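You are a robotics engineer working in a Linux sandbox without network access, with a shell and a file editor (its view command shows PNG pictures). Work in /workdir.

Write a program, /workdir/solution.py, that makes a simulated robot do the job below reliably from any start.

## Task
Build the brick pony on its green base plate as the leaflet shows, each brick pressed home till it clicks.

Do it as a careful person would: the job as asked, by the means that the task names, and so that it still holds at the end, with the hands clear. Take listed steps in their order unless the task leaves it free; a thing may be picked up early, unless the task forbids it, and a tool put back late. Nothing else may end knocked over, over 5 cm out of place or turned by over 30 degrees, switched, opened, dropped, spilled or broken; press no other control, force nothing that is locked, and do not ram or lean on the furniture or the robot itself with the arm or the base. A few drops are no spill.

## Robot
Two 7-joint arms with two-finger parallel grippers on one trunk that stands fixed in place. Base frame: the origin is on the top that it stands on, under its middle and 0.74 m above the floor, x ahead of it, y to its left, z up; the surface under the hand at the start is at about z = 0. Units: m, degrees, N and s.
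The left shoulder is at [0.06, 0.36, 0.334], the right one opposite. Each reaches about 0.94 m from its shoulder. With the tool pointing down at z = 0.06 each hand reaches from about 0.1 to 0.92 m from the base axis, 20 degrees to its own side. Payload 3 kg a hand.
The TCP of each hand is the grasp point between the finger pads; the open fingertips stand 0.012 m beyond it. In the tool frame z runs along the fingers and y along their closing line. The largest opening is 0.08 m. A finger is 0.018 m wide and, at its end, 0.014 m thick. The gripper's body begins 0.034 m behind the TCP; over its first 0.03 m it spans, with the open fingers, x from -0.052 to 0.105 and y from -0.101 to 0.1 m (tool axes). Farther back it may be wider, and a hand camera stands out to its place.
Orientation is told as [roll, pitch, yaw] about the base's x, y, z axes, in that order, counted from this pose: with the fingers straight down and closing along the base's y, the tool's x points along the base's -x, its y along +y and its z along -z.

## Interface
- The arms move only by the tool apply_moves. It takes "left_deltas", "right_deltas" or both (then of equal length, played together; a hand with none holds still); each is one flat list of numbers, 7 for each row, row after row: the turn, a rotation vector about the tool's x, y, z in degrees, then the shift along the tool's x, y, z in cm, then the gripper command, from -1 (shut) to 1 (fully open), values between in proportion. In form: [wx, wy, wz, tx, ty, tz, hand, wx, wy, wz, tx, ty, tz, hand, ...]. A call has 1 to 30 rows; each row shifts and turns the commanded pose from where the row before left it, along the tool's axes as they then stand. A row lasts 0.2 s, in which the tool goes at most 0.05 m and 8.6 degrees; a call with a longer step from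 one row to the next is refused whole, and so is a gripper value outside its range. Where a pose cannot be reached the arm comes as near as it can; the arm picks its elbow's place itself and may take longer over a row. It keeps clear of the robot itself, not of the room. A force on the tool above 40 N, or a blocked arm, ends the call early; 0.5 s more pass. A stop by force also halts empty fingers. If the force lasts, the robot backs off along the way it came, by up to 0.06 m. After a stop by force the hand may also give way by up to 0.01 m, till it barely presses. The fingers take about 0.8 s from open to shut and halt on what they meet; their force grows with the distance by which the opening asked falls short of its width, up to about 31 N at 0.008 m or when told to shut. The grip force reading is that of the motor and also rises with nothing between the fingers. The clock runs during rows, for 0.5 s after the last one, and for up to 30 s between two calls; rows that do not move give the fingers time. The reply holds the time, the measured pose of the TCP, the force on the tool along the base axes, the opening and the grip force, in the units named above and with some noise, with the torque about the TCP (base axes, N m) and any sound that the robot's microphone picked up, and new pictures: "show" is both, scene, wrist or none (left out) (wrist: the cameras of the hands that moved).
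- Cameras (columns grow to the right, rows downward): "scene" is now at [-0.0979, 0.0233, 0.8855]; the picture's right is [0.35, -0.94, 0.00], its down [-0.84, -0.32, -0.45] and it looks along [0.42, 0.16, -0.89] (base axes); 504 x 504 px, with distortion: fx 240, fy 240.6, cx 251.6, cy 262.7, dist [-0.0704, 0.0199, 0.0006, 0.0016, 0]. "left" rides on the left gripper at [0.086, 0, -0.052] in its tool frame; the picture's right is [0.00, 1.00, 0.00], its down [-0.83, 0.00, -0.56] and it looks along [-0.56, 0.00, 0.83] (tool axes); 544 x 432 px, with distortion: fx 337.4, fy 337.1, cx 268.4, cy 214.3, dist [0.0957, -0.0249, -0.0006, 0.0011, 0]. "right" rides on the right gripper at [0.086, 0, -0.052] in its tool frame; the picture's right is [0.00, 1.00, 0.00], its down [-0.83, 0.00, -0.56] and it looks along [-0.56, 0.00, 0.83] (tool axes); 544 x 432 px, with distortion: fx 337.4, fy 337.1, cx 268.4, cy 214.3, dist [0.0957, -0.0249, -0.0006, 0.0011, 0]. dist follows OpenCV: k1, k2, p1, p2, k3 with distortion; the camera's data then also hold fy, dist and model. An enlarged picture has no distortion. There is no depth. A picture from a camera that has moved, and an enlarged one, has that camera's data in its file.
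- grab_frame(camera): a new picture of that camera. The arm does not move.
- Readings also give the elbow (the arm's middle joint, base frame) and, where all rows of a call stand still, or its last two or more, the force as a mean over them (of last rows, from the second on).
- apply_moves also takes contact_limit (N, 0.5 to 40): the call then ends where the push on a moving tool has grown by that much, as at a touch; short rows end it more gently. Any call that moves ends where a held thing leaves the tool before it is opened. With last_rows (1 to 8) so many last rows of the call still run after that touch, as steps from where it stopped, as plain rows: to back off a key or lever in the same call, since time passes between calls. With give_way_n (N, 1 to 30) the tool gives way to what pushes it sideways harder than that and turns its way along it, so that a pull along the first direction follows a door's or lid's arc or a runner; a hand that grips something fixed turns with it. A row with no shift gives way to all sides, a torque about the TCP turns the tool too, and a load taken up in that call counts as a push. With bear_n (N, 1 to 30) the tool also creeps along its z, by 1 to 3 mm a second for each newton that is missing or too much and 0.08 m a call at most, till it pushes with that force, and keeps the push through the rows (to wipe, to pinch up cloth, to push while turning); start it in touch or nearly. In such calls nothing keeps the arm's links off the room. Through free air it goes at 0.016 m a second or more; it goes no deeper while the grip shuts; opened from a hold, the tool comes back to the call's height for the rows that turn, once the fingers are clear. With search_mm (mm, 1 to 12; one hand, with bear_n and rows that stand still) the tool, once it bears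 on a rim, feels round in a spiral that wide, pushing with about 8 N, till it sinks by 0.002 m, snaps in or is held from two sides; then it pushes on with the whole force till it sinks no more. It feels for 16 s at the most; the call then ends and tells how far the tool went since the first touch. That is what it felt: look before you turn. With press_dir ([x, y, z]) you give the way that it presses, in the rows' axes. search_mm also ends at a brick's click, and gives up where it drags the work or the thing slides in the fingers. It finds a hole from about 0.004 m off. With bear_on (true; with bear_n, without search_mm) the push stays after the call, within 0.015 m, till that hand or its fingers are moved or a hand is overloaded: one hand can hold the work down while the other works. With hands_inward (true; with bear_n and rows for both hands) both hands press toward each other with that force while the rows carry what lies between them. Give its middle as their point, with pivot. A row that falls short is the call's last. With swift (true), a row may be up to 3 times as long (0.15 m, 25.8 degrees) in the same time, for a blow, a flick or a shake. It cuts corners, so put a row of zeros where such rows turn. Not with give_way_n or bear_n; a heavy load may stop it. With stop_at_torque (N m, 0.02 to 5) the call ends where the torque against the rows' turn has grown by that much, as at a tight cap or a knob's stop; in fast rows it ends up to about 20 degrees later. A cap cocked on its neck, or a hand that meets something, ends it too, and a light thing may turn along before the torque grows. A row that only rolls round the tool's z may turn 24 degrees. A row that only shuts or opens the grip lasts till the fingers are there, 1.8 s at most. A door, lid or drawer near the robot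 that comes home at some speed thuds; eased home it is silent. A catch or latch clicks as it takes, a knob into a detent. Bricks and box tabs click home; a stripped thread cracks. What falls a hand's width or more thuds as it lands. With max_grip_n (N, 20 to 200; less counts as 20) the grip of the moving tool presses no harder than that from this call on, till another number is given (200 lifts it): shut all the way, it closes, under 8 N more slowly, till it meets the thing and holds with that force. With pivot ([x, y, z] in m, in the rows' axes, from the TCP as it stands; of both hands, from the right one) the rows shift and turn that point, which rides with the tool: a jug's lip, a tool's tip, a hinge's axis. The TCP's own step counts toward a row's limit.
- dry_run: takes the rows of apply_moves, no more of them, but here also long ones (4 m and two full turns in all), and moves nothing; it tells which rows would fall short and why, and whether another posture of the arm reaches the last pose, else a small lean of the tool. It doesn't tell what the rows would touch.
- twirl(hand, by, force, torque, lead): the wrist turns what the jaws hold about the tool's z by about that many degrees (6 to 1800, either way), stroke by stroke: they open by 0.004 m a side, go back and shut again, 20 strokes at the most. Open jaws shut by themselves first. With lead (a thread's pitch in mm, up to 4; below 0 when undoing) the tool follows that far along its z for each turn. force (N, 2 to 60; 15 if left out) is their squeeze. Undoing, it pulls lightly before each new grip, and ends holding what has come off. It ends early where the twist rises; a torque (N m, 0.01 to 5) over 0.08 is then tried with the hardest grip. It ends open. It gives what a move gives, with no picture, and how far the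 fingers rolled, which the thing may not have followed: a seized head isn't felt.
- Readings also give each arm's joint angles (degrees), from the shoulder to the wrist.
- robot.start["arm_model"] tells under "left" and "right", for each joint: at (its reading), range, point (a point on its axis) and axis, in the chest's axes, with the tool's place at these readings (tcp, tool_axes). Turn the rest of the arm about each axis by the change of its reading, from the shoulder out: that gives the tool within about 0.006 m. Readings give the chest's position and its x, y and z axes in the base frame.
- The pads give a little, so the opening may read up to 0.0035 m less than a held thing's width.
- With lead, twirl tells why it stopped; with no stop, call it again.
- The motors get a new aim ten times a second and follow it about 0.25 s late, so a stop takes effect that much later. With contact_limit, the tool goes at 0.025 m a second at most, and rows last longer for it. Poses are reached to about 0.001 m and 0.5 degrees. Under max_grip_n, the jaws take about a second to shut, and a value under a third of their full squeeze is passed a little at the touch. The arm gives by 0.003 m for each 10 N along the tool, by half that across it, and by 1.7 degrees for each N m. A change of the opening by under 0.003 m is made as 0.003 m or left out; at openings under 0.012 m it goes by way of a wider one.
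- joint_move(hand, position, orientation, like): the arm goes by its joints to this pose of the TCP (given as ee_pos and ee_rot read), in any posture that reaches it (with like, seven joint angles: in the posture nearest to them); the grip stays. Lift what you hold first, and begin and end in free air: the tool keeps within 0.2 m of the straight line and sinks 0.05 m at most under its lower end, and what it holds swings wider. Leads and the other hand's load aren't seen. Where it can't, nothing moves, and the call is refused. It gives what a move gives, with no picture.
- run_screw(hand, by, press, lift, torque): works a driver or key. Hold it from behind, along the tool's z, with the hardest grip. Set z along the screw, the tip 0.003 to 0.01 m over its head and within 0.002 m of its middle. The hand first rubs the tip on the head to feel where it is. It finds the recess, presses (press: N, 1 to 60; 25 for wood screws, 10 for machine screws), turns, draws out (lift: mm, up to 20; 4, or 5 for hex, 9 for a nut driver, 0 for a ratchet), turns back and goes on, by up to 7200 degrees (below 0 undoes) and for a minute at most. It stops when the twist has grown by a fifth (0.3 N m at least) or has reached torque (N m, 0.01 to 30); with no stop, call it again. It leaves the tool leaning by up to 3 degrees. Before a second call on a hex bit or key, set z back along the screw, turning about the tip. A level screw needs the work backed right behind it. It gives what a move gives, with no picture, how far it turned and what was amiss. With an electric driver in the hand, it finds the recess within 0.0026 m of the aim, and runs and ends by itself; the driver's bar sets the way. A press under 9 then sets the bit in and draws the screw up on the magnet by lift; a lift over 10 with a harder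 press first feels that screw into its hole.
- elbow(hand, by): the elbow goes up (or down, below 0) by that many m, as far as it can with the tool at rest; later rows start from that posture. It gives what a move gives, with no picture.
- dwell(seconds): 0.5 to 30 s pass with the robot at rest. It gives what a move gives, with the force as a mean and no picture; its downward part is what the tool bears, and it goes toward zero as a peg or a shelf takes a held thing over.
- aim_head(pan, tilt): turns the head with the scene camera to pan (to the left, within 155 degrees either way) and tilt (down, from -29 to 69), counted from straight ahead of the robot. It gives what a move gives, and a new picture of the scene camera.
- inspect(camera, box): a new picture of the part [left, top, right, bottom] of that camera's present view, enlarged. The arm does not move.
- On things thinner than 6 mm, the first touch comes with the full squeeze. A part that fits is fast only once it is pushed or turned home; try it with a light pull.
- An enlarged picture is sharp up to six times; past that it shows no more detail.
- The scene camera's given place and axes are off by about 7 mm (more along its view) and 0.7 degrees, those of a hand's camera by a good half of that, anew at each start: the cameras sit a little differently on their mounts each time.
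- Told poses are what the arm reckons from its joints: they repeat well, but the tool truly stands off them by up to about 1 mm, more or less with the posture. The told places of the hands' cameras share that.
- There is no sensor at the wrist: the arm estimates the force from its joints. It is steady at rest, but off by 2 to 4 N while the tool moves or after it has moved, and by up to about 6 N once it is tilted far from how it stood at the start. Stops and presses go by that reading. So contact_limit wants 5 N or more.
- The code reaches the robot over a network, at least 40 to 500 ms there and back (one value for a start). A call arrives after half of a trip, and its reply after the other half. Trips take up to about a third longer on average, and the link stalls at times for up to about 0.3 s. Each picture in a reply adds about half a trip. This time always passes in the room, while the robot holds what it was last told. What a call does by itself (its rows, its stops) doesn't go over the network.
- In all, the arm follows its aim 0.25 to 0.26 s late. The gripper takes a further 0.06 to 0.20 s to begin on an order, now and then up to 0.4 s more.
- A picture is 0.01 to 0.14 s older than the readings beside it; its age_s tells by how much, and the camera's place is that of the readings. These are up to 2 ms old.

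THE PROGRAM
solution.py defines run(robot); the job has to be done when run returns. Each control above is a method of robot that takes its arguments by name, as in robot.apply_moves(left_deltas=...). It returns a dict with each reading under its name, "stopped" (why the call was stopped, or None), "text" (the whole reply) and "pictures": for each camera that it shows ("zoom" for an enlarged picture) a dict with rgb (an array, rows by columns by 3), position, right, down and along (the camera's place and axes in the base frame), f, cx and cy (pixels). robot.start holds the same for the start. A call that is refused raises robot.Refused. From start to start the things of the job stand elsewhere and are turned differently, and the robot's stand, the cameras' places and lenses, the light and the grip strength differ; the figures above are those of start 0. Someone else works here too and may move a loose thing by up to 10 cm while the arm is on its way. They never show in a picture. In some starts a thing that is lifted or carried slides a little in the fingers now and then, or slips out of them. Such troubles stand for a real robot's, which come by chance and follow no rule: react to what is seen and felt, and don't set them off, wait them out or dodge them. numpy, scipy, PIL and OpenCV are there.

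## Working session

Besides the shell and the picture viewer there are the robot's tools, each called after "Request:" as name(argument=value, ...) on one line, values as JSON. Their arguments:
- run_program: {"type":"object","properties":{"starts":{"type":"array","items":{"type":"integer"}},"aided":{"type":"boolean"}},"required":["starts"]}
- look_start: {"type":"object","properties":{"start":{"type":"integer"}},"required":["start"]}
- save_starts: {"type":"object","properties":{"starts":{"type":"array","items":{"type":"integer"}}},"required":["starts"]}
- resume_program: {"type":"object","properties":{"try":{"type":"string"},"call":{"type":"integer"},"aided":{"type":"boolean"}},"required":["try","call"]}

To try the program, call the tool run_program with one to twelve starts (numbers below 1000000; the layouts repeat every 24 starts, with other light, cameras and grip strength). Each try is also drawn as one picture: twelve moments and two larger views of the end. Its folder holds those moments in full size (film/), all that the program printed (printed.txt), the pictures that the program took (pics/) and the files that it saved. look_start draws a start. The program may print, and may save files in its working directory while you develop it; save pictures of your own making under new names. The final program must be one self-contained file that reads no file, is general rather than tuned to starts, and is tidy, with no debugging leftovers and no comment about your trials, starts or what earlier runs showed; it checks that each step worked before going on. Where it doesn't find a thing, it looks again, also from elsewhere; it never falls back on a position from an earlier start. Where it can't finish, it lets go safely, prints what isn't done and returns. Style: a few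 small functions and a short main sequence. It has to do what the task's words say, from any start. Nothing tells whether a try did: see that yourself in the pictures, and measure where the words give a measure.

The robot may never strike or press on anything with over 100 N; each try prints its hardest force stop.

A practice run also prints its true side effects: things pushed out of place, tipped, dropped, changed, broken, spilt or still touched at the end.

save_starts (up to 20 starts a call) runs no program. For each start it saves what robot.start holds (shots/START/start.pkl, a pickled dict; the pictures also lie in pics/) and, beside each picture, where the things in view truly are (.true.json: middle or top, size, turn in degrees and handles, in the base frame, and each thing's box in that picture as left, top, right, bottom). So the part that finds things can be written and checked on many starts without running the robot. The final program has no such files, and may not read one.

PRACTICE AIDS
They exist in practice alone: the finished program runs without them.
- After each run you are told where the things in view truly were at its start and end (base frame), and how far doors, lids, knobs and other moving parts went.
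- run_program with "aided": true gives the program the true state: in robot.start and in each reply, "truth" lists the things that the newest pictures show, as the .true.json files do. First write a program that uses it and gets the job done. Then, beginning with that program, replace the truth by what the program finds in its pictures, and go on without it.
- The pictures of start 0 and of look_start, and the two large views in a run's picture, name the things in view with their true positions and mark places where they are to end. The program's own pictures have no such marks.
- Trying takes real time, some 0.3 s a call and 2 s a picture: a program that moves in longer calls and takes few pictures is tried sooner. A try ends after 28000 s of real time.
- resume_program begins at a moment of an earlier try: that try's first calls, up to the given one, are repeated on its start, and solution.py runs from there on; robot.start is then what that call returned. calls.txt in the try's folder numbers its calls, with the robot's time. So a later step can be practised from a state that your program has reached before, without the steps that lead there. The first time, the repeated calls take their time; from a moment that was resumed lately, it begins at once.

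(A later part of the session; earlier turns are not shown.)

```bash
cd /workdir && ls -la && cat p_vision.py
```

```text
total 468
drwxr-xr-x  7 agent agent   4096 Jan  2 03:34 .
drwxr-xr-x 22 root  root    4096 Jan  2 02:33 ..
-rw-r--r--  1 agent agent    763 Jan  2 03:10 dbg.py
-rw-r--r--  1 agent agent 270518 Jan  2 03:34 det.pkl
-rw-r--r--  1 agent agent   1918 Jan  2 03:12 exp_common.py
-rw-r--r--  1 agent agent   1538 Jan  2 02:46 kin.py
-rw-r--r--  1 agent agent  90201 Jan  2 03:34 layouts.pkl
-rw-r--r--  1 agent agent   1637 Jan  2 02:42 mot.py
-rw-r--r--  1 agent agent   4587 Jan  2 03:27 p_find.py
-rw-r--r--  1 agent agent  10573 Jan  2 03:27 p_vision.py
drwxr-xr-x  2 agent agent   4096 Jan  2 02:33 pics
drwxr-xr-x 37 agent agent   4096 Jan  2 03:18 runs
drwxr-xr-x 26 agent agent   4096 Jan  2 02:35 shots
-rw-r--r--  1 agent agent  13701 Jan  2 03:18 solution.py
drwxr-xr-x  3 agent agent   4096 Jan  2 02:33 start0
-rw-r--r--  1 agent agent   1541 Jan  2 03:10 t1.py
-rw-r--r--  1 agent agent   2351 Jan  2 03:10 t2.py
-rw-r--r--  1 agent agent   1138 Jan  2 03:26 t3.py
-rw-r--r--  1 agent agent    523 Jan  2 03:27 t4.py
-rw-r--r--  1 agent agent   1035 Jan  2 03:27 t5.py
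-rw-r--r--  1 agent agent   1086 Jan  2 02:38 tools.py
drwxr-xr-x  2 agent agent   4096 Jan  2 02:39 v
import itertools
from collections import namedtuple

import cv2
import numpy as np
from scipy.optimize import least_squares
from scipy.spatial.transform import Rotation

PITCH, BRICK, FLAT = 0.016, 0.0192, 0.0064
STUD_H, STUD_R, HOLE_R, PLAY, LIP = 0.0042, 0.00466, 0.00283, 0.00015, 0.0034

Shape = namedtuple("Shape", "form nx ny height")
Model = namedtuple("Model", "points tangents solids")


def pose(position=(0, 0, 0), yaw=0.0, pitch=0.0, roll=0.0):
    T = np.eye(4)
    T[:3, :3] = Rotation.from_euler("xyz", [roll, pitch, yaw], degrees=True).as_matrix()
    T[:3, 3] = position
    return T


def nudge(step):
    """The pose of a shift (m) and a rotation vector (rad)."""
    T = pose(step[:3])
    T[:3, :3] = Rotation.from_rotvec(step[3:]).as_matrix()
    return T


def twist(T):
    return np.r_[T[:3, 3], Rotation.from_matrix(T[:3, :3]).as_rotvec()]


def apply(T, points):
    return np.asarray(points) @ T[:3, :3].T + T[:3, 3]


def yaw_of(T):
    return np.degrees(np.arctan2(T[1, 0], T[0, 0]))


inv, norm = np.linalg.inv, np.linalg.norm


def circle(centre, radius, count):
    a = (np.arange(count) + 0.5) * 2 * np.pi / count
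    out = np.c_[np.cos(a), np.sin(a), 0 * a]
    return np.asarray(centre) + radius * out, np.cross([0, 0, 1], out)


def segment(a, b, spacing=0.002):
    a, b = np.asarray(a, float), np.asarray(b, float)
    count = max(1, int(norm(b - a) / spacing))
    along = (np.arange(count)[:, None] + 1) / (count + 1)
    return a + along * (b - a), np.tile((b - a) / norm(b - a), (count, 1))


def prism(centre, hx, hy, height, round_=False):
    """An upright convex solid as 18 planes (normal, offset); inside is where all are negative."""
    a = np.arange(16) * np.pi / 8
    normals = np.r_[np.c_[np.cos(a), np.sin(a), 0 * a], [[0, 0, 1], [0, 0, -1]]]
    reach = np.full(16, hx) if round_ else hx * abs(np.cos(a)) + hy * abs(np.sin(a))
    return np.c_[normals, -np.r_[reach, height, 0] - normals @ centre]


def studs(shape):
    columns = {"tile": 0, "slope": 1}.get(shape.form, shape.nx)
    return [np.array([(i - (shape.nx - 1) / 2) * PITCH, (j - (shape.ny - 1) / 2) * PITCH, shape.height])
            for i in range(columns) for j in range(shape.ny)]


def shape_model(shape):
    hx, hy, h = shape.nx * PITCH / 2 - PLAY, shape.ny * PITCH / 2 - PLAY, shape.height
    solids = [prism(np.zeros(3), hx, hy, h, shape.form == "round")]
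    if shape.form == "round":
        edges = [circle((0, 0, z), hx, 24 * shape.nx) for z in (0, h)]
    else:
        side = [(-hx, 0), (hx, 0), (hx, h), (-hx, h)]
        if shape.form == "slope":
            side[2:3] = [(hx, LIP), (0, h)]
            solids[0][2] = np.array([h - LIP, 0, hx, -hx * h]) / np.hypot(h - LIP, hx)
        edges = [segment((x, -hy, z), (x, hy, z)) for x, z in side]
        edges += [segment((a[0], y, a[1]), (b[0], y, b[1]))
                  for a, b in zip(side, side[1:] + side[:1]) for y in (-hy, hy)]
    for foot in studs(shape):
        edges += [circle(foot + [0, 0, STUD_H], radius, 12) for radius in (STUD_R, HOLE_R)]
        solids.append(prism(foot, STUD_R, STUD_R, STUD_H, True))
    return Model(*(np.concatenate(part) for part in zip(*edges)), np.array(solids))


def moved(model, T):
    return Model(apply(T, model.points), model.tangents @ T[:3, :3].T, model.solids @ inv(T))


def joined(models):
    return Model(*(np.concatenate(part) for part in zip(*models)))


def in_sight(points, eye, solids):
    """Which of the points no solid hides from the eye."""
    seen = np.ones(len(points), bool)
    points = np.c_[points, np.ones(len(points))]
    for planes in solids:
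        start, end = points @ planes.T + 0.0002, planes @ np.r_[eye, 1] + 0.0002
        cut = start / (start - end + 1e-12)
        enter, leave = np.where(start > end, cut, 0).max(1), np.where(start < end, cut, 1).min(1)
        seen &= enter >= leave
    return seen


class View:
    """A picture with its camera, and the strength and direction of its edges."""

    def __init__(self, picture, camera=None):
        if camera is None:
            camera = pose(picture["position"])
            camera[:3, :3] = Rotation.from_matrix(np.c_[picture["right"], picture["down"], picture["along"]]).as_matrix()
        self.camera, self.rgb = camera, picture["rgb"]
        self.K = np.array([[picture["f"], 0, picture["cx"]], [0, picture.get("fy", picture["f"]), picture["cy"]], [0, 0, 1]])
        self.dist = np.array(picture.get("dist", np.zeros(5)), float)
        self.smooth = cv2.GaussianBlur(self.rgb.astype(np.float32), (0, 0), 0.7) + 12
        gx, gy = (cv2.Scharr(np.log(self.smooth), cv2.CV_32F, *axis) / 32 for axis in ((1, 0), (0, 1)))
        xx, yy, xy = (gx * gx).sum(2), (gy * gy).sum(2), (gx * gy).sum(2)
        self.grain = 2.5 * np.sqrt(np.percentile(xx + yy, 40))
        self.field = np.dstack([xx - yy, 2 * xy]) / (xx + yy + self.grain ** 2)[..., None]

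    def project(self, points):
        x, y, z = np.moveaxis(apply(inv(self.camera), points), -1, 0)
        x, y = (np.clip(c / np.maximum(z, 1e-3), -1.3, 1.3) for c in (x, y))
        k1, k2, p1, p2, k3 = self.dist
        r = x * x + y * y
        gain = 1 + r * (k1 + r * (k2 + r * k3))
        bent = np.stack([x * gain + 2 * p1 * x * y + p2 * (r + 2 * x * x), y * gain + 2 * p2 * x * y + p1 * (r + 2 * y * y)], -1)
        return bent * np.diag(self.K)[:2] + self.K[:2, 2]

    def back(self, pixels, z):
        """Where the rays through these pixels meet the level z."""
        flat = cv2.undistortPoints(np.array(pixels, float).reshape(-1, 1, 2), self.K, self.dist)[:, 0]
        rays = np.c_[flat, np.ones(len(flat))] @ self.camera[:3, :3].T
        return self.camera[:3, 3] + rays * (z - self.camera[2, 3]) / rays[:, 2:]

    def inside(self, pixels, margin=3):
        return ((pixels > margin) & (pixels < np.array(self.rgb.shape[1::-1]) - 1 - margin)).all(-1)

    def edges(self, model, T):
        """The pixels of a model's edge points and the edges' normals there."""
        at = self.project(apply(T, model.points))
        along = self.project(apply(T, model.points + 1e-4 * model.tangents)) - at
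        return at, along[:, ::-1] * [1, -1] / (norm(along, axis=1, keepdims=True) + 1e-12)

    def scale(self, point):
        """Pixels for each metre at that point."""
        return self.K[0, 0] / norm(point - self.camera[:3, 3])


def evidence(field, at, normals):
    """From -1 to 1: how well the picture shows an edge with that normal at each pixel."""
    nx, ny = normals.T
    return (sample(field, at) * np.c_[nx * nx - ny * ny, 2 * nx * ny]).sum(-1) if len(nx) else np.zeros(at.shape[:-1])


def sample(image, pixels):
    pixels = np.asarray(pixels, np.float32)
    flat = pixels.reshape(-1, pixels.shape[-2], 2)
    values = cv2.remap(image, flat, None, cv2.INTER_LINEAR, borderMode=cv2.BORDER_REPLICATE)
    return values.reshape(pixels.shape[:-1] + image.shape[2:])


def visible(view, model, T, blockers=()):
    """The part of a model's edges that the view can show. Blockers are solids in the base frame."""
    keep = view.inside(view.project(apply(T, model.points)))
    solids = list(model.solids) + [planes @ T for planes in blockers]
    keep[keep] = in_sight(model.points[keep], apply(inv(T), view.camera[:3, 3]), solids)
    return Model(model.points[keep], model.tangents[keep], model.solids)


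def nearest_edges(view, at, normals, reach):
    """The distance to the likeliest edge along each normal, and a weight for it."""
    steps = np.arange(-np.ceil(reach) - 1, np.ceil(reach) + 1.1, 0.5)
    profile = sample(view.smooth, at[:, None] + steps[:, None] * normals[:, None])
    profile /= profile.mean(1, keepdims=True)
    slope = norm(profile[:, 2:] - profile[:, :-2], axis=2)
    before, peak, after = slope[:, :-2], slope[:, 1:-1], slope[:, 2:]
    strength = peak / (peak + 2 * view.grain) * (peak >= before) * (peak > after) * (peak > 0.7 * view.grain)
    best = np.arange(len(at)), (strength * np.exp(-(steps[2:-2] / reach) ** 2)).argmax(1)
    vertex = 0.25 * (after - before) / np.maximum(2 * peak - before - after, 1e-9)
    return steps[2:-2][best[1]] + np.clip(vertex[best], -0.5, 0.5), strength[best]


ON_TABLE = np.array([1, 1, 1e-7, 1e-7, 1e-7, 10])


def fit(view, model, T, slack=ON_TABLE, reach=(4, 3, 2, 2, 1.5, 1.5)):
    """Refine the pose T of a model's visible edges. Slack is how far each of its six numbers may be off."""
    change = np.zeros(6)
    for pixels in reach if len(model.points) > 5 else ():
        at, normals = view.edges(model, T @ nudge(change))
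        miss, weight = nearest_edges(view, at, normals, pixels)
        J = np.stack([((view.project(apply(T @ nudge(change + 1e-5 * e), model.points)) - at) * normals).sum(1) / 1e-5
                      for e in np.eye(6)], 1)
        step = np.zeros(6)
        for softness in (1, 0.5, 0.35):
            w = weight / (1 + ((miss - J @ step) / (softness * pixels)) ** 2) ** 2
            step = np.linalg.solve(J.T * w @ J + np.diag(1 / slack ** 2), J.T * w @ miss - change / slack ** 2)
        change += step
    return T @ nudge(change)


def support(view, model, T):
    """The evidence for each of a model's visible edge points."""
    return evidence(view.field, *view.edges(model, T))


def search(view, model, T, radius, turns=(0,), blockers=(), step=0.001):
    """The best pose among level shifts and turns of T."""
    line = np.arange(-round(radius / step), round(radius / step) + 1) * step
    grid = np.array([shift for shift in itertools.product(line, line) if norm(shift) <= radius + 1e-9])
    field = cv2.GaussianBlur(view.field, (0, 0), max(0.5, 0.5 * step * view.scale(T[:3, 3])))
    best = (-np.inf, T)
    for turn in turns:
        turned = T @ pose(yaw=turn)
        seen = visible(view, model, turned, blockers)
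        at, normals = view.edges(seen, turned)
        points = apply(turned, seen.points)
        drift = np.stack([view.project(points + shift) - at for shift in 1e-3 * np.eye(3)[:2]]) / 1e-3
        scores = (evidence(field, at + np.tensordot(grid, drift, 1), normals) - 0.15).sum(1)
        if scores.max() > best[0]:
            best = (scores.max(), pose(np.r_[grid[scores.argmax()], 0]) @ turned)
    return best[1]


def settle(view, model, T, slack=ON_TABLE, blockers=()):
    """Fit a pose that is right within about a millimetre; gives it with the evidence for its edges."""
    wide = max(2.0, 0.0012 * view.scale(T[:3, 3]))
    seen = visible(view, model, T, blockers)
    T = fit(view, seen, T, slack, np.geomspace(wide, max(1.3, 0.4 * wide), 6))
    return T, support(view, seen, T)
```

```bash
cd /workdir && cat p_find.py && cat kin.py && cat mot.py && cat exp_common.py
```

```text
# ---------------------------------------------------------------- finding the pieces

SHAPES = {"2x2": Shape("box", 2, 2, BRICK), "2x3": Shape("box", 3, 2, BRICK), "2x6": Shape("box", 6, 2, BRICK),
          "1x2": Shape("box", 1, 2, BRICK), "slope": Shape("slope", 2, 2, BRICK), "plate": Shape("box", 2, 2, FLAT),
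          "tile": Shape("tile", 2, 2, FLAT), "round": Shape("round", 2, 2, BRICK), "peg": Shape("round", 1, 1, BRICK),
          "base": Shape("box", 10, 6, FLAT)}
MODELS = {name: shape_model(shape) for name, shape in SHAPES.items()}
KINDS = {"white": ("2x2", "2x3", "2x6", "1x2", "slope", "peg"), "pink": ("slope", "plate"), "blue": ("2x2",),
         "brown": ("2x2",), "red": ("round",), "orange": ("round",), "yellow": ("tile",), "green": ("base",)}
# Logarithms of red over green, blue over green and brightness, each against the wood around.
TINTS = [("wood", 0, 0, 0), ("wood", -0.02, 0.03, -0.55), ("wood", 0.1, -0.12, 0.2), ("white", -0.15, 0.2, 0.2),
         ("white", -0.15, 0.2, -0.25), ("pink", 0.27, 0.4, 0), ("blue", -0.54, 0.8, -0.7), ("brown", 0.12, 0.06, -0.85),
         ("red", 0.82, 0.19, -0.8), ("orange", 0.49, -0.45, -0.5), ("yellow", 0.14, -0.9, -0.35),
         ("green", -0.8, -0.1, -0.7), ("green", -0.45, 0.0, -0.3)]

Found = namedtuple("Found", "colour shape pose score")


def symmetry(shape):
    """The least turn, in degrees, that leaves a shape as it was."""
    return 360 if shape.form == "slope" else 90 if shape.nx == shape.ny else 180


def tint(log):
    red, green, blue = np.moveaxis(log, -1, 0)
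    return np.stack([red - green, blue - green, log.mean(-1)], -1)


def colour_map(view):
    """The name of the colour at each pixel."""
    small = cv2.resize(view.rgb, None, fx=0.25, fy=0.25, interpolation=cv2.INTER_AREA)
    red, blue, light = np.moveaxis(tint(np.log(small + 12.0)), -1, 0)
    wood = (red - blue > 0.03) & (abs(red - 0.08) < 0.22) & (blue > -0.6)
    if wood.any():
        wood &= light > np.median(light[wood]) - 0.5
        small[~wood] = np.median(small[wood], 0)
    around = cv2.resize(cv2.medianBlur(small, 35), view.rgb.shape[1::-1])
    seen = tint(np.log(cv2.blur(view.smooth, (3, 3)) / (around + np.float32(12))))
    far = [(((seen - np.float32(known[1:])) * np.float32([1, 1, 0.3])) ** 2).sum(-1) for known in TINTS]
    return np.array([known[0] for known in TINTS])[np.argmin(far, 0)]


def outline(view, name, T):
    mask = np.zeros(view.rgb.shape[:2], np.uint8)
    hull = cv2.convexHull(view.project(apply(T, MODELS[name].points)).round().astype(np.int32))
    return cv2.fillConvexPoly(mask, hull, 1) > 0


def identify(view, colour, blob, blockers=()):
    """The piece of that colour that best explains a blob of pixels, or None."""
    pixels, best = np.argwhere(blob)[:, ::-1], None
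    for name in KINDS[colour]:
        shape, model = SHAPES[name], MODELS[name]
        spread = view.back(pixels[::7], 0.6 * shape.height)
        T = pose(np.r_[spread.mean(0)[:2], 0])
        if not 0.25 < len(pixels) / max(1, outline(view, name, T).sum()) < 2.8:
            continue
        turns = np.arange(0, 1 if name == "peg" else symmetry(shape), 18 / max(shape.nx, shape.ny))
        T = search(view, model, T, 0.018 if name == "base" else 0.009, turns, blockers, 0.0015)
        T, votes = settle(view, model, settle(view, model, T, ON_TABLE, blockers)[0], ON_TABLE, blockers)
        shown = outline(view, name, T)
        whole = view.inside(view.project(apply(T, model.points))).mean()
        if whole < 0.85 or len(votes) < 25 or votes.mean() < 0.5 or blob[shown].mean() < 0.4:
            continue
        score = (votes - 0.4).sum() * (blob & shown).sum() / (blob | shown).sum()
        if best is None or score > best.score:
            best = Found(colour, name, T, score)
    return best


def detect(view, wanted=KINDS, near=None, blockers=()):
    """The pieces of the wanted colours that lie on the table in this view; near is a place and a radius."""
    colours, found = colour_map(view), []
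    for colour in wanted:
        mask = cv2.morphologyEx((colours == colour).astype(np.uint8), cv2.MORPH_CLOSE, np.ones((3, 3)))
        count, labels, stats, centres = cv2.connectedComponentsWithStats(cv2.morphologyEx(mask, cv2.MORPH_OPEN, np.ones((4, 4))))
        for i in range(1, count):
            place = view.back(centres[i], 0.01)[0]
            if stats[i, cv2.CC_STAT_AREA] > 50 and (near is None or norm(place[:2] - near[0][:2]) < near[1]):
                found.append(identify(view, colour, labels == i, blockers))
    return [piece for piece in found if piece]
import numpy as np
from scipy.spatial.transform import Rotation as Rot
class Kin:
    def __init__(s,start,side):
        m=start['arm_model'][side]; c=np.array(start['chest position'])
        s.at=np.radians(m['at']); s.lim=np.radians(m['range']); s.pt=np.array(m['point'])+c
        s.ax=np.array(m['axis']); s.ax/=np.linalg.norm(s.ax,axis=1)[:,None]
        s.tcp=np.array(m['tcp'])+c; s.R=Rot.from_matrix(np.array(m['tool_axes']).T).as_matrix()
        s.sg=1 if side=='left' else -1
    def fk(s,q):
        q=np.atleast_2d(q); n=len(q); R=np.tile(np.eye(3),(n,1,1)); t=np.zeros((n,3)); P=[];A=[]
        for j in range(7):
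            P.append(R@s.pt[j]+t); A.append(R@s.ax[j])
            R=R@Rot.from_rotvec(np.outer(q[:,j]-s.at[j],s.ax[j])).as_matrix(); t=P[-1]-R@s.pt[j]
        return R@s.tcp+t,R@s.R,np.stack(P,1),np.stack(A,1)
    def ik(s,p,R,q,iters=40):
        q=np.atleast_2d(q).copy()
        for _ in range(iters):
            fp,fR,P,A=s.fk(q)
            e=np.c_[p-fp,0.3*Rot.from_matrix(R@fR.transpose(0,2,1)).as_rotvec()]
            J=np.concatenate([np.cross(A,fp[:,None]-P),0.3*A],2)
            dq=(J@np.linalg.solve(J.transpose(0,2,1)@J+1e-4*np.eye(6),e[...,None]))[...,0]
            q=np.clip(q+dq/np.maximum(1,np.abs(dq).max(1,keepdims=True)/0.4),s.lim[:,0]+0.05,s.lim[:,1]-0.05)
        return q,np.linalg.norm(e,axis=1)
    def seed(s,p,yaw):
        az=np.degrees(np.arctan2(p[1]-s.pt[0][1],p[0]-s.pt[0][0]))
        j7=(s.sg*(yaw-az)+225)%360-225
        return np.radians([-s.sg*az,0,0,130,0,45,j7])
import numpy as np, cv2, pickle
from scipy.spatial.transform import Rotation as Rot
DOWN=np.diag([-1.,1,-1])
def rpy(r,p,y): return Rot.from_euler('xyz',[r,p,y],degrees=True).as_matrix()@DOWN
def to_rpy(R): return Rot.from_matrix(R@DOWN).as_euler('xyz',degrees=True)
class Arm:
    def __init__(s,robot,side):
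        s.robot,s.side=robot,side; s.read(robot.start); s.cp,s.cR=s.p.copy(),s.R.copy(); s.grip=1
    def read(s,r):
        s.r=r; s.p=np.array(r[s.side+'_ee_pos']); s.R=rpy(*r[s.side+'_ee_rot']); return r
    def rows(s,p,R,step=0.04,p0=None,R0=None,grip=None):
        p0=s.cp if p0 is None else p0; R0=s.cR if R0 is None else R0
        if grip is not None: s.grip=grip
        w=Rot.from_matrix(R0.T@R).as_rotvec(); d=np.array(p)-p0
        n=max(1,int(np.ceil(max(np.linalg.norm(d)/step,np.degrees(np.linalg.norm(w))/8))))
        out=[]
        for i in range(n):
            Ri=R0@Rot.from_rotvec(w*i/n).as_matrix()
            out+=list(np.degrees(w/n))+list(Ri.T@d/n*100)+[s.grip]
        return [float(x) for x in out]
    def go(s,p,R=None,step=0.04,still=0,grip=None,**kw):
        R=s.cR if R is None else R
        rows=s.rows(p,R,step,grip=grip)+[0,0,0,0,0,0,s.grip]*still
        for i in range(0,len(rows),210):
            r=s.read(s.robot.apply_moves(**{s.side+'_deltas':rows[i:i+210]},**kw))
        s.cp,s.cR=np.array(p,float),R
        return r
    def err(s,tag=''):
        print(tag,'t',s.r['t'],'dp mm',np.round((s.p-s.cp)*1000,2),'dR',np.round(Rot.from_matrix(s.R@s.cR.T).as_rotvec(degrees=True),2),'F',s.r[s.side+'_force'],'gap',s.r[s.side+'_finger_gap'],s.r[s.side+'_grasp_force'],s.r['stopped'])
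np.set_printoptions(suppress=True,linewidth=150,precision=2)
DELTA=nudge(np.array([-0.19e-3,-1.19e-3,2.79e-3,*np.radians([-0.02,-0.1,0.35])]))
FREE=np.array([1,1,1,1,1,1.]); D4=np.diag([-1.,1,-1,1])
def look(L):
    r=L.go(L.cp,still=1,show='wrist'); v=View(r['pictures'][L.side]); v.camera=v.camera@DELTA; return v
def tool(L):
    T=np.eye(4); T[:3,:3]=L.R; T[:3,3]=L.p; return T
def mm(T): return np.r_[T[:3,3]*1000,Rotation.from_matrix(T[:3,:3]).as_euler('xyz',degrees=True)]
def track(v,m,T,slack,block=()):
    T=fit(v,visible(v,m,T,block),T,slack,(8,6,4,3)); mv=visible(v,m,T,block); T=fit(v,mv,T,slack); return T,v.evidence(*v.edges(mv,T)).mean()
def pick(L,m,x,y,yaw,tyaw,z=0.018,op=0.4):
    L.go([L.cp[0],L.cp[1],0.2]); L.go([x,y,0.2],rpy(0,0,tyaw),grip=op); L.go([x,y,0.05]); v=look(L)
    T,e=track(v,m,pose((x,y,0),yaw),np.array([1,1,1e-3,1e-7,1e-7,1])); print('piece',mm(T),e)
    L.go([T[0,3],T[1,3],z+T[2,3]],rpy(0,0,tyaw+yaw_of(T)-yaw),step=0.015,still=1); L.go(L.cp,grip=-1); L.err('grip'); G=inv(tool(L))@T
    L.go(L.cp+[0,0,0.18]); return G
def hover(L,m,G,plate,P,S,off=(0,0,0)):
    H=P@S@pose((0,0,0.025))@inv(G)
    L.go([H[0,3],H[1,3],L.cp[2]],rpy(0,0,yaw_of(H@D4))); L.go(H[:3,3]); v=look(L); t=tool(L)
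    B,e=track(v,m,t@G,np.array([3e-3,1e-3,1e-3,.02,.02,.02])); print('held',mm(inv(t@G)@B),e); G=inv(t)@B
    P,e=track(v,plate,P,np.array([1,1,1e-2,1e-2,1e-2,1]),moved(m,B).solids); print('plate',mm(P),e)
    goal=P@S@pose((off[0]/1000,off[1]/1000,0.006),off[2])@inv(G)
    L.go(goal[:3,3],rpy(0,0,yaw_of(goal@D4)),step=0.005,still=1)
    for i in range(3):
        d=goal[:3,3]-L.p
        if norm(d[:2])<0.0002: break
        L.go(L.cp+d*[.8,.8,0],still=1)
    return G,P
def rel(L,G,P,S,tag=''):
    r=L.r; print(tag,mm(inv(P@S)@tool(L)@G),'F',r['left_force'],r['stopped'],[l for l in r['text'].split('\n') if not l.startswith(('t:','left_','right_','chest','head','left joints'))])
```

```bash
cd /workdir && cat tools.py dbg.py t2.py t4.py t5.py; ls runs; ls v | head -80
```

```text
import pickle, json, numpy as np, cv2
from PIL import Image
def load(s): return pickle.load(open(f'/workdir/shots/{s}/start.pkl','rb'))
def truth(s,c='scene'): return json.load(open(f'/workdir/shots/{s}/pics/000_{c}.true.json'))['things']
def sheet(ims, cols, path, scale=1):
    h=max(i.shape[0] for i in ims); w=max(i.shape[1] for i in ims)
    rows=(len(ims)+cols-1)//cols
    S=np.zeros((rows*h,cols*w,3),np.uint8)
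    for k,i in enumerate(ims):
        r,c=divmod(k,cols); S[r*h:r*h+i.shape[0],c*w:c*w+i.shape[1]]=i
    if scale!=1: S=cv2.resize(S,None,fx=scale,fy=scale,interpolation=cv2.INTER_AREA if scale<1 else cv2.INTER_CUBIC)
    Image.fromarray(S).save(path)
import glob
def mosaic(files, F, W, H):
    S=np.zeros((H,W,3),np.uint8)
    for f in files:
        im=np.array(Image.open(f).convert('RGB')); j=json.load(open(f[:-4]+'.json'))
        k=F/j['f']
        M=np.array([[k,0,W/2-k*j['cx']],[0,k,H/2-k*j['cy']]])
        w=cv2.warpAffine(im,M,(W,H),flags=cv2.INTER_CUBIC); m=cv2.warpAffine(np.ones(im.shape[:2],np.float32),M,(W,H))>0.99
        S[m]=w[m]
    return S
from tools import *
import cv2, numpy as np
def draw(view, items, scale=2, crop=None):
    im=cv2.resize(view.rgb,None,fx=scale,fy=scale,interpolation=cv2.INTER_CUBIC)
    for it in items:
        at=it[0]; col=it[1] if len(it)>1 else (255,0,0)
        for p in (at+0.5)*scale-0.5:
            if np.abs(p).max()<1e4: cv2.circle(im,(int(p[0]*16),int(p[1]*16)),14,col,-1,cv2.LINE_AA,4)
        if len(it)>2 and len(at): cv2.putText(im,it[2],tuple(int(x) for x in (at.min(0))*scale),0,0.45,(255,255,0),1)
    if crop is not None: im=im[crop[1]*scale:crop[3]*scale,crop[0]*scale:crop[2]*scale]
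    return im
def survey(s): return pickle.load(open(f'/workdir/runs/{"009" if s<12 else "010"}_start{s}/out.pkl','rb'))
def pic(r): return list(r['pictures'].values())[0]
import p_vision as V
from p_vision import *
from dbg import *
np.set_printoptions(suppress=True,linewidth=150)
o=pickle.load(open('runs/007_start1/out.pkl','rb'))
FREE=np.ones(6)
# fit dimensions jointly with pose
def dims(v,shape,T):
    names=['STUD_H','STUD_R','HOLE_R','PLAY']; x0=np.array([getattr(V,n) for n in names]+[shape.height])
    def mk(x):
        for n,a in zip(names,x): setattr(V,n,a)
        seg=V.segment
        V.segment=lambda a,b,spacing=0: (lambda a,b:(a+np.linspace(.05,.95,20)[:,None]*(b-a),np.tile((b-a)/norm(b-a),(20,1))))(np.array(a,float),np.array(b,float))
        m=shape_model(shape._replace(height=x[4])); V.segment=seg; return m
    m=mk(x0); keep=v.inside(v.project(apply(T,m.points)))&in_sight(m.points,apply(inv(T),v.camera[:3,3]),m.solids)
    p=np.r_[np.zeros(6),x0]
    for it in range(5):
        m=mk(p[6:]); at,n=v.edges(Model(m.points[keep],m.tangents[keep],None),T@nudge(p[:6])); miss,w=nearest_edges(v,at,n,2.5); tgt=at+n*miss[:,None]
        p=least_squares(lambda p:((v.project(apply(T@nudge(p[:6]),mk(p[6:]).points[keep]))-tgt)*n).sum(1)*w,p,loss='cauchy',f_scale=0.4,x_scale=1e-3,diff_step=None).x
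    mk(x0); return p[6:]*1000,np.median(abs(miss))
PL=Shape('box',10,6,FLAT); plate=shape_model(PL); B=Shape('box',2,2,BRICK); b=shape_model(B)
data=[]
for i in range(8):
    v=View(pic(o[i])); T=pose((.304,.0824,0.0026),78.2)
    for k in range(2): T=fit(v,visible(v,plate,T),T,FREE)
    print(i,*dims(v,PL,T))
    if i<6: data.append((pose(o[i]['left_ee_pos'],*o[i]['left_ee_rot'][::-1])@np.diag([-1.,1,-1,1]),v.camera,inv(v.camera)@T))
for i,T in ((8,pose((.2258,-.0638,0.0026),-22)),(9,pose((.2258,-.0638,0.0026),-22)),(13,pose((.2258,-.0638,0.0652),-22))):
    v=View(pic(o[i]))
    for k in range(2): T=fit(v,visible(v,b,T),T,FREE,(8,6,4,3,3,2))
    print(i,T[:3,3]*1000,*dims(v,B,T))
for tool,cam,_ in data: print(np.round(twist(inv(tool)@cam)*[1000,1000,1000,57.3,57.3,57.3],2))
def res(x):
    P=pose((.304,.082,0),78)@nudge(x[6:]); return np.concatenate([twist(inv(P)@cam@nudge(x[:6])@seen)*[1e3,1e3,1e3,100,100,100] for _,cam,seen in data])
r=least_squares(res,np.zeros(12),x_scale=1e-3); print(np.round(r.x*([1e3]*3+[57.3]*3+[1e3]*3+[57.3]*3),2)); print(np.round(r.fun.reshape(-1,6),2))
print('sd',np.round(np.sqrt(np.diag(inv(r.jac.T@r.jac)))*0.15*([1e3]*3+[57.3]*3+[1e3]*3+[57.3]*3),2))
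import sys,time
exec(open('p_vision.py').read()+open('p_find.py').read())
from dbg import *
from multiprocessing import Pool
def job(s):
    cv2.setNumThreads(1)
    o=survey(s); out=[]
    for k,r in enumerate(o[2:]):
        v=View(pic(r))
        for f in detect(v):
            m=visible(v,MODELS[f.shape],f.pose); out.append((k,f.colour,f.shape,f.pose,f.score,support(v,m,f.pose).mean()))
    return out
t=time.time()
with Pool(2) as p: R=p.map(job,range(24))
pickle.dump(R,open('det.pkl','wb')); print(time.time()-t)
from dbg import *
import collections
R=pickle.load(open('det.pkl','rb'))
NEED=collections.Counter({('white','2x2'):4,('white','2x3'):2,('white','2x6'):1,('white','1x2'):1,('white','slope'):1,('white','peg'):2,('pink','slope'):2,('pink','plate'):1,('blue','2x2'):1,('brown','2x2'):2,('red','round'):1,('orange','round'):1,('yellow','tile'):1,('green','base'):1})
L=[]
for s,out in enumerate(R):
    cl=[]
    for d in sorted(out,key=lambda d:-d[4]):
        for c in cl:
            if np.linalg.norm(c[0][3][:2,3]-d[3][:2,3])<0.025: c.append(d); break
        else: cl.append([d])
    got=collections.Counter((c[0][1],c[0][2]) for c in cl); L.append([c[0][1:4] for c in cl])
    f=lambda d:f'{d[0]}:{d[1]} {d[2]} {d[3][0,3]:.2f},{d[3][1,3]:.2f} s{d[4]:.0f} e{d[5]:.2f}'
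    ex=got-NEED
    print(s,'missing',dict(NEED-got) or '','extra',[f(c[0]) for k in ex for c in [c for c in cl if c[0][1:3]==k][-ex[k]:]] or '','conflict',[[f(d) for d in c] for c in cl if len({d[1:3] for d in c})>1] or '')
pickle.dump(L,open('layouts.pkl','wb'))
003_start1
004_start1
005_start1
006_start0
006_start18
006_start2
006_start7
007_start1
008_start0
009_start0
009_start1
009_start10
009_start11
009_start2
009_start3
009_start4
009_start5
009_start6
009_start7
009_start8
009_start9
010_start12
010_start13
010_start14
010_start15
010_start16
010_start17
010_start18
010_start19
010_start20
010_start21
010_start22
010_start23
011_start1
012_start1
a.png
b.png
leaf1.png
leaf2.png
```

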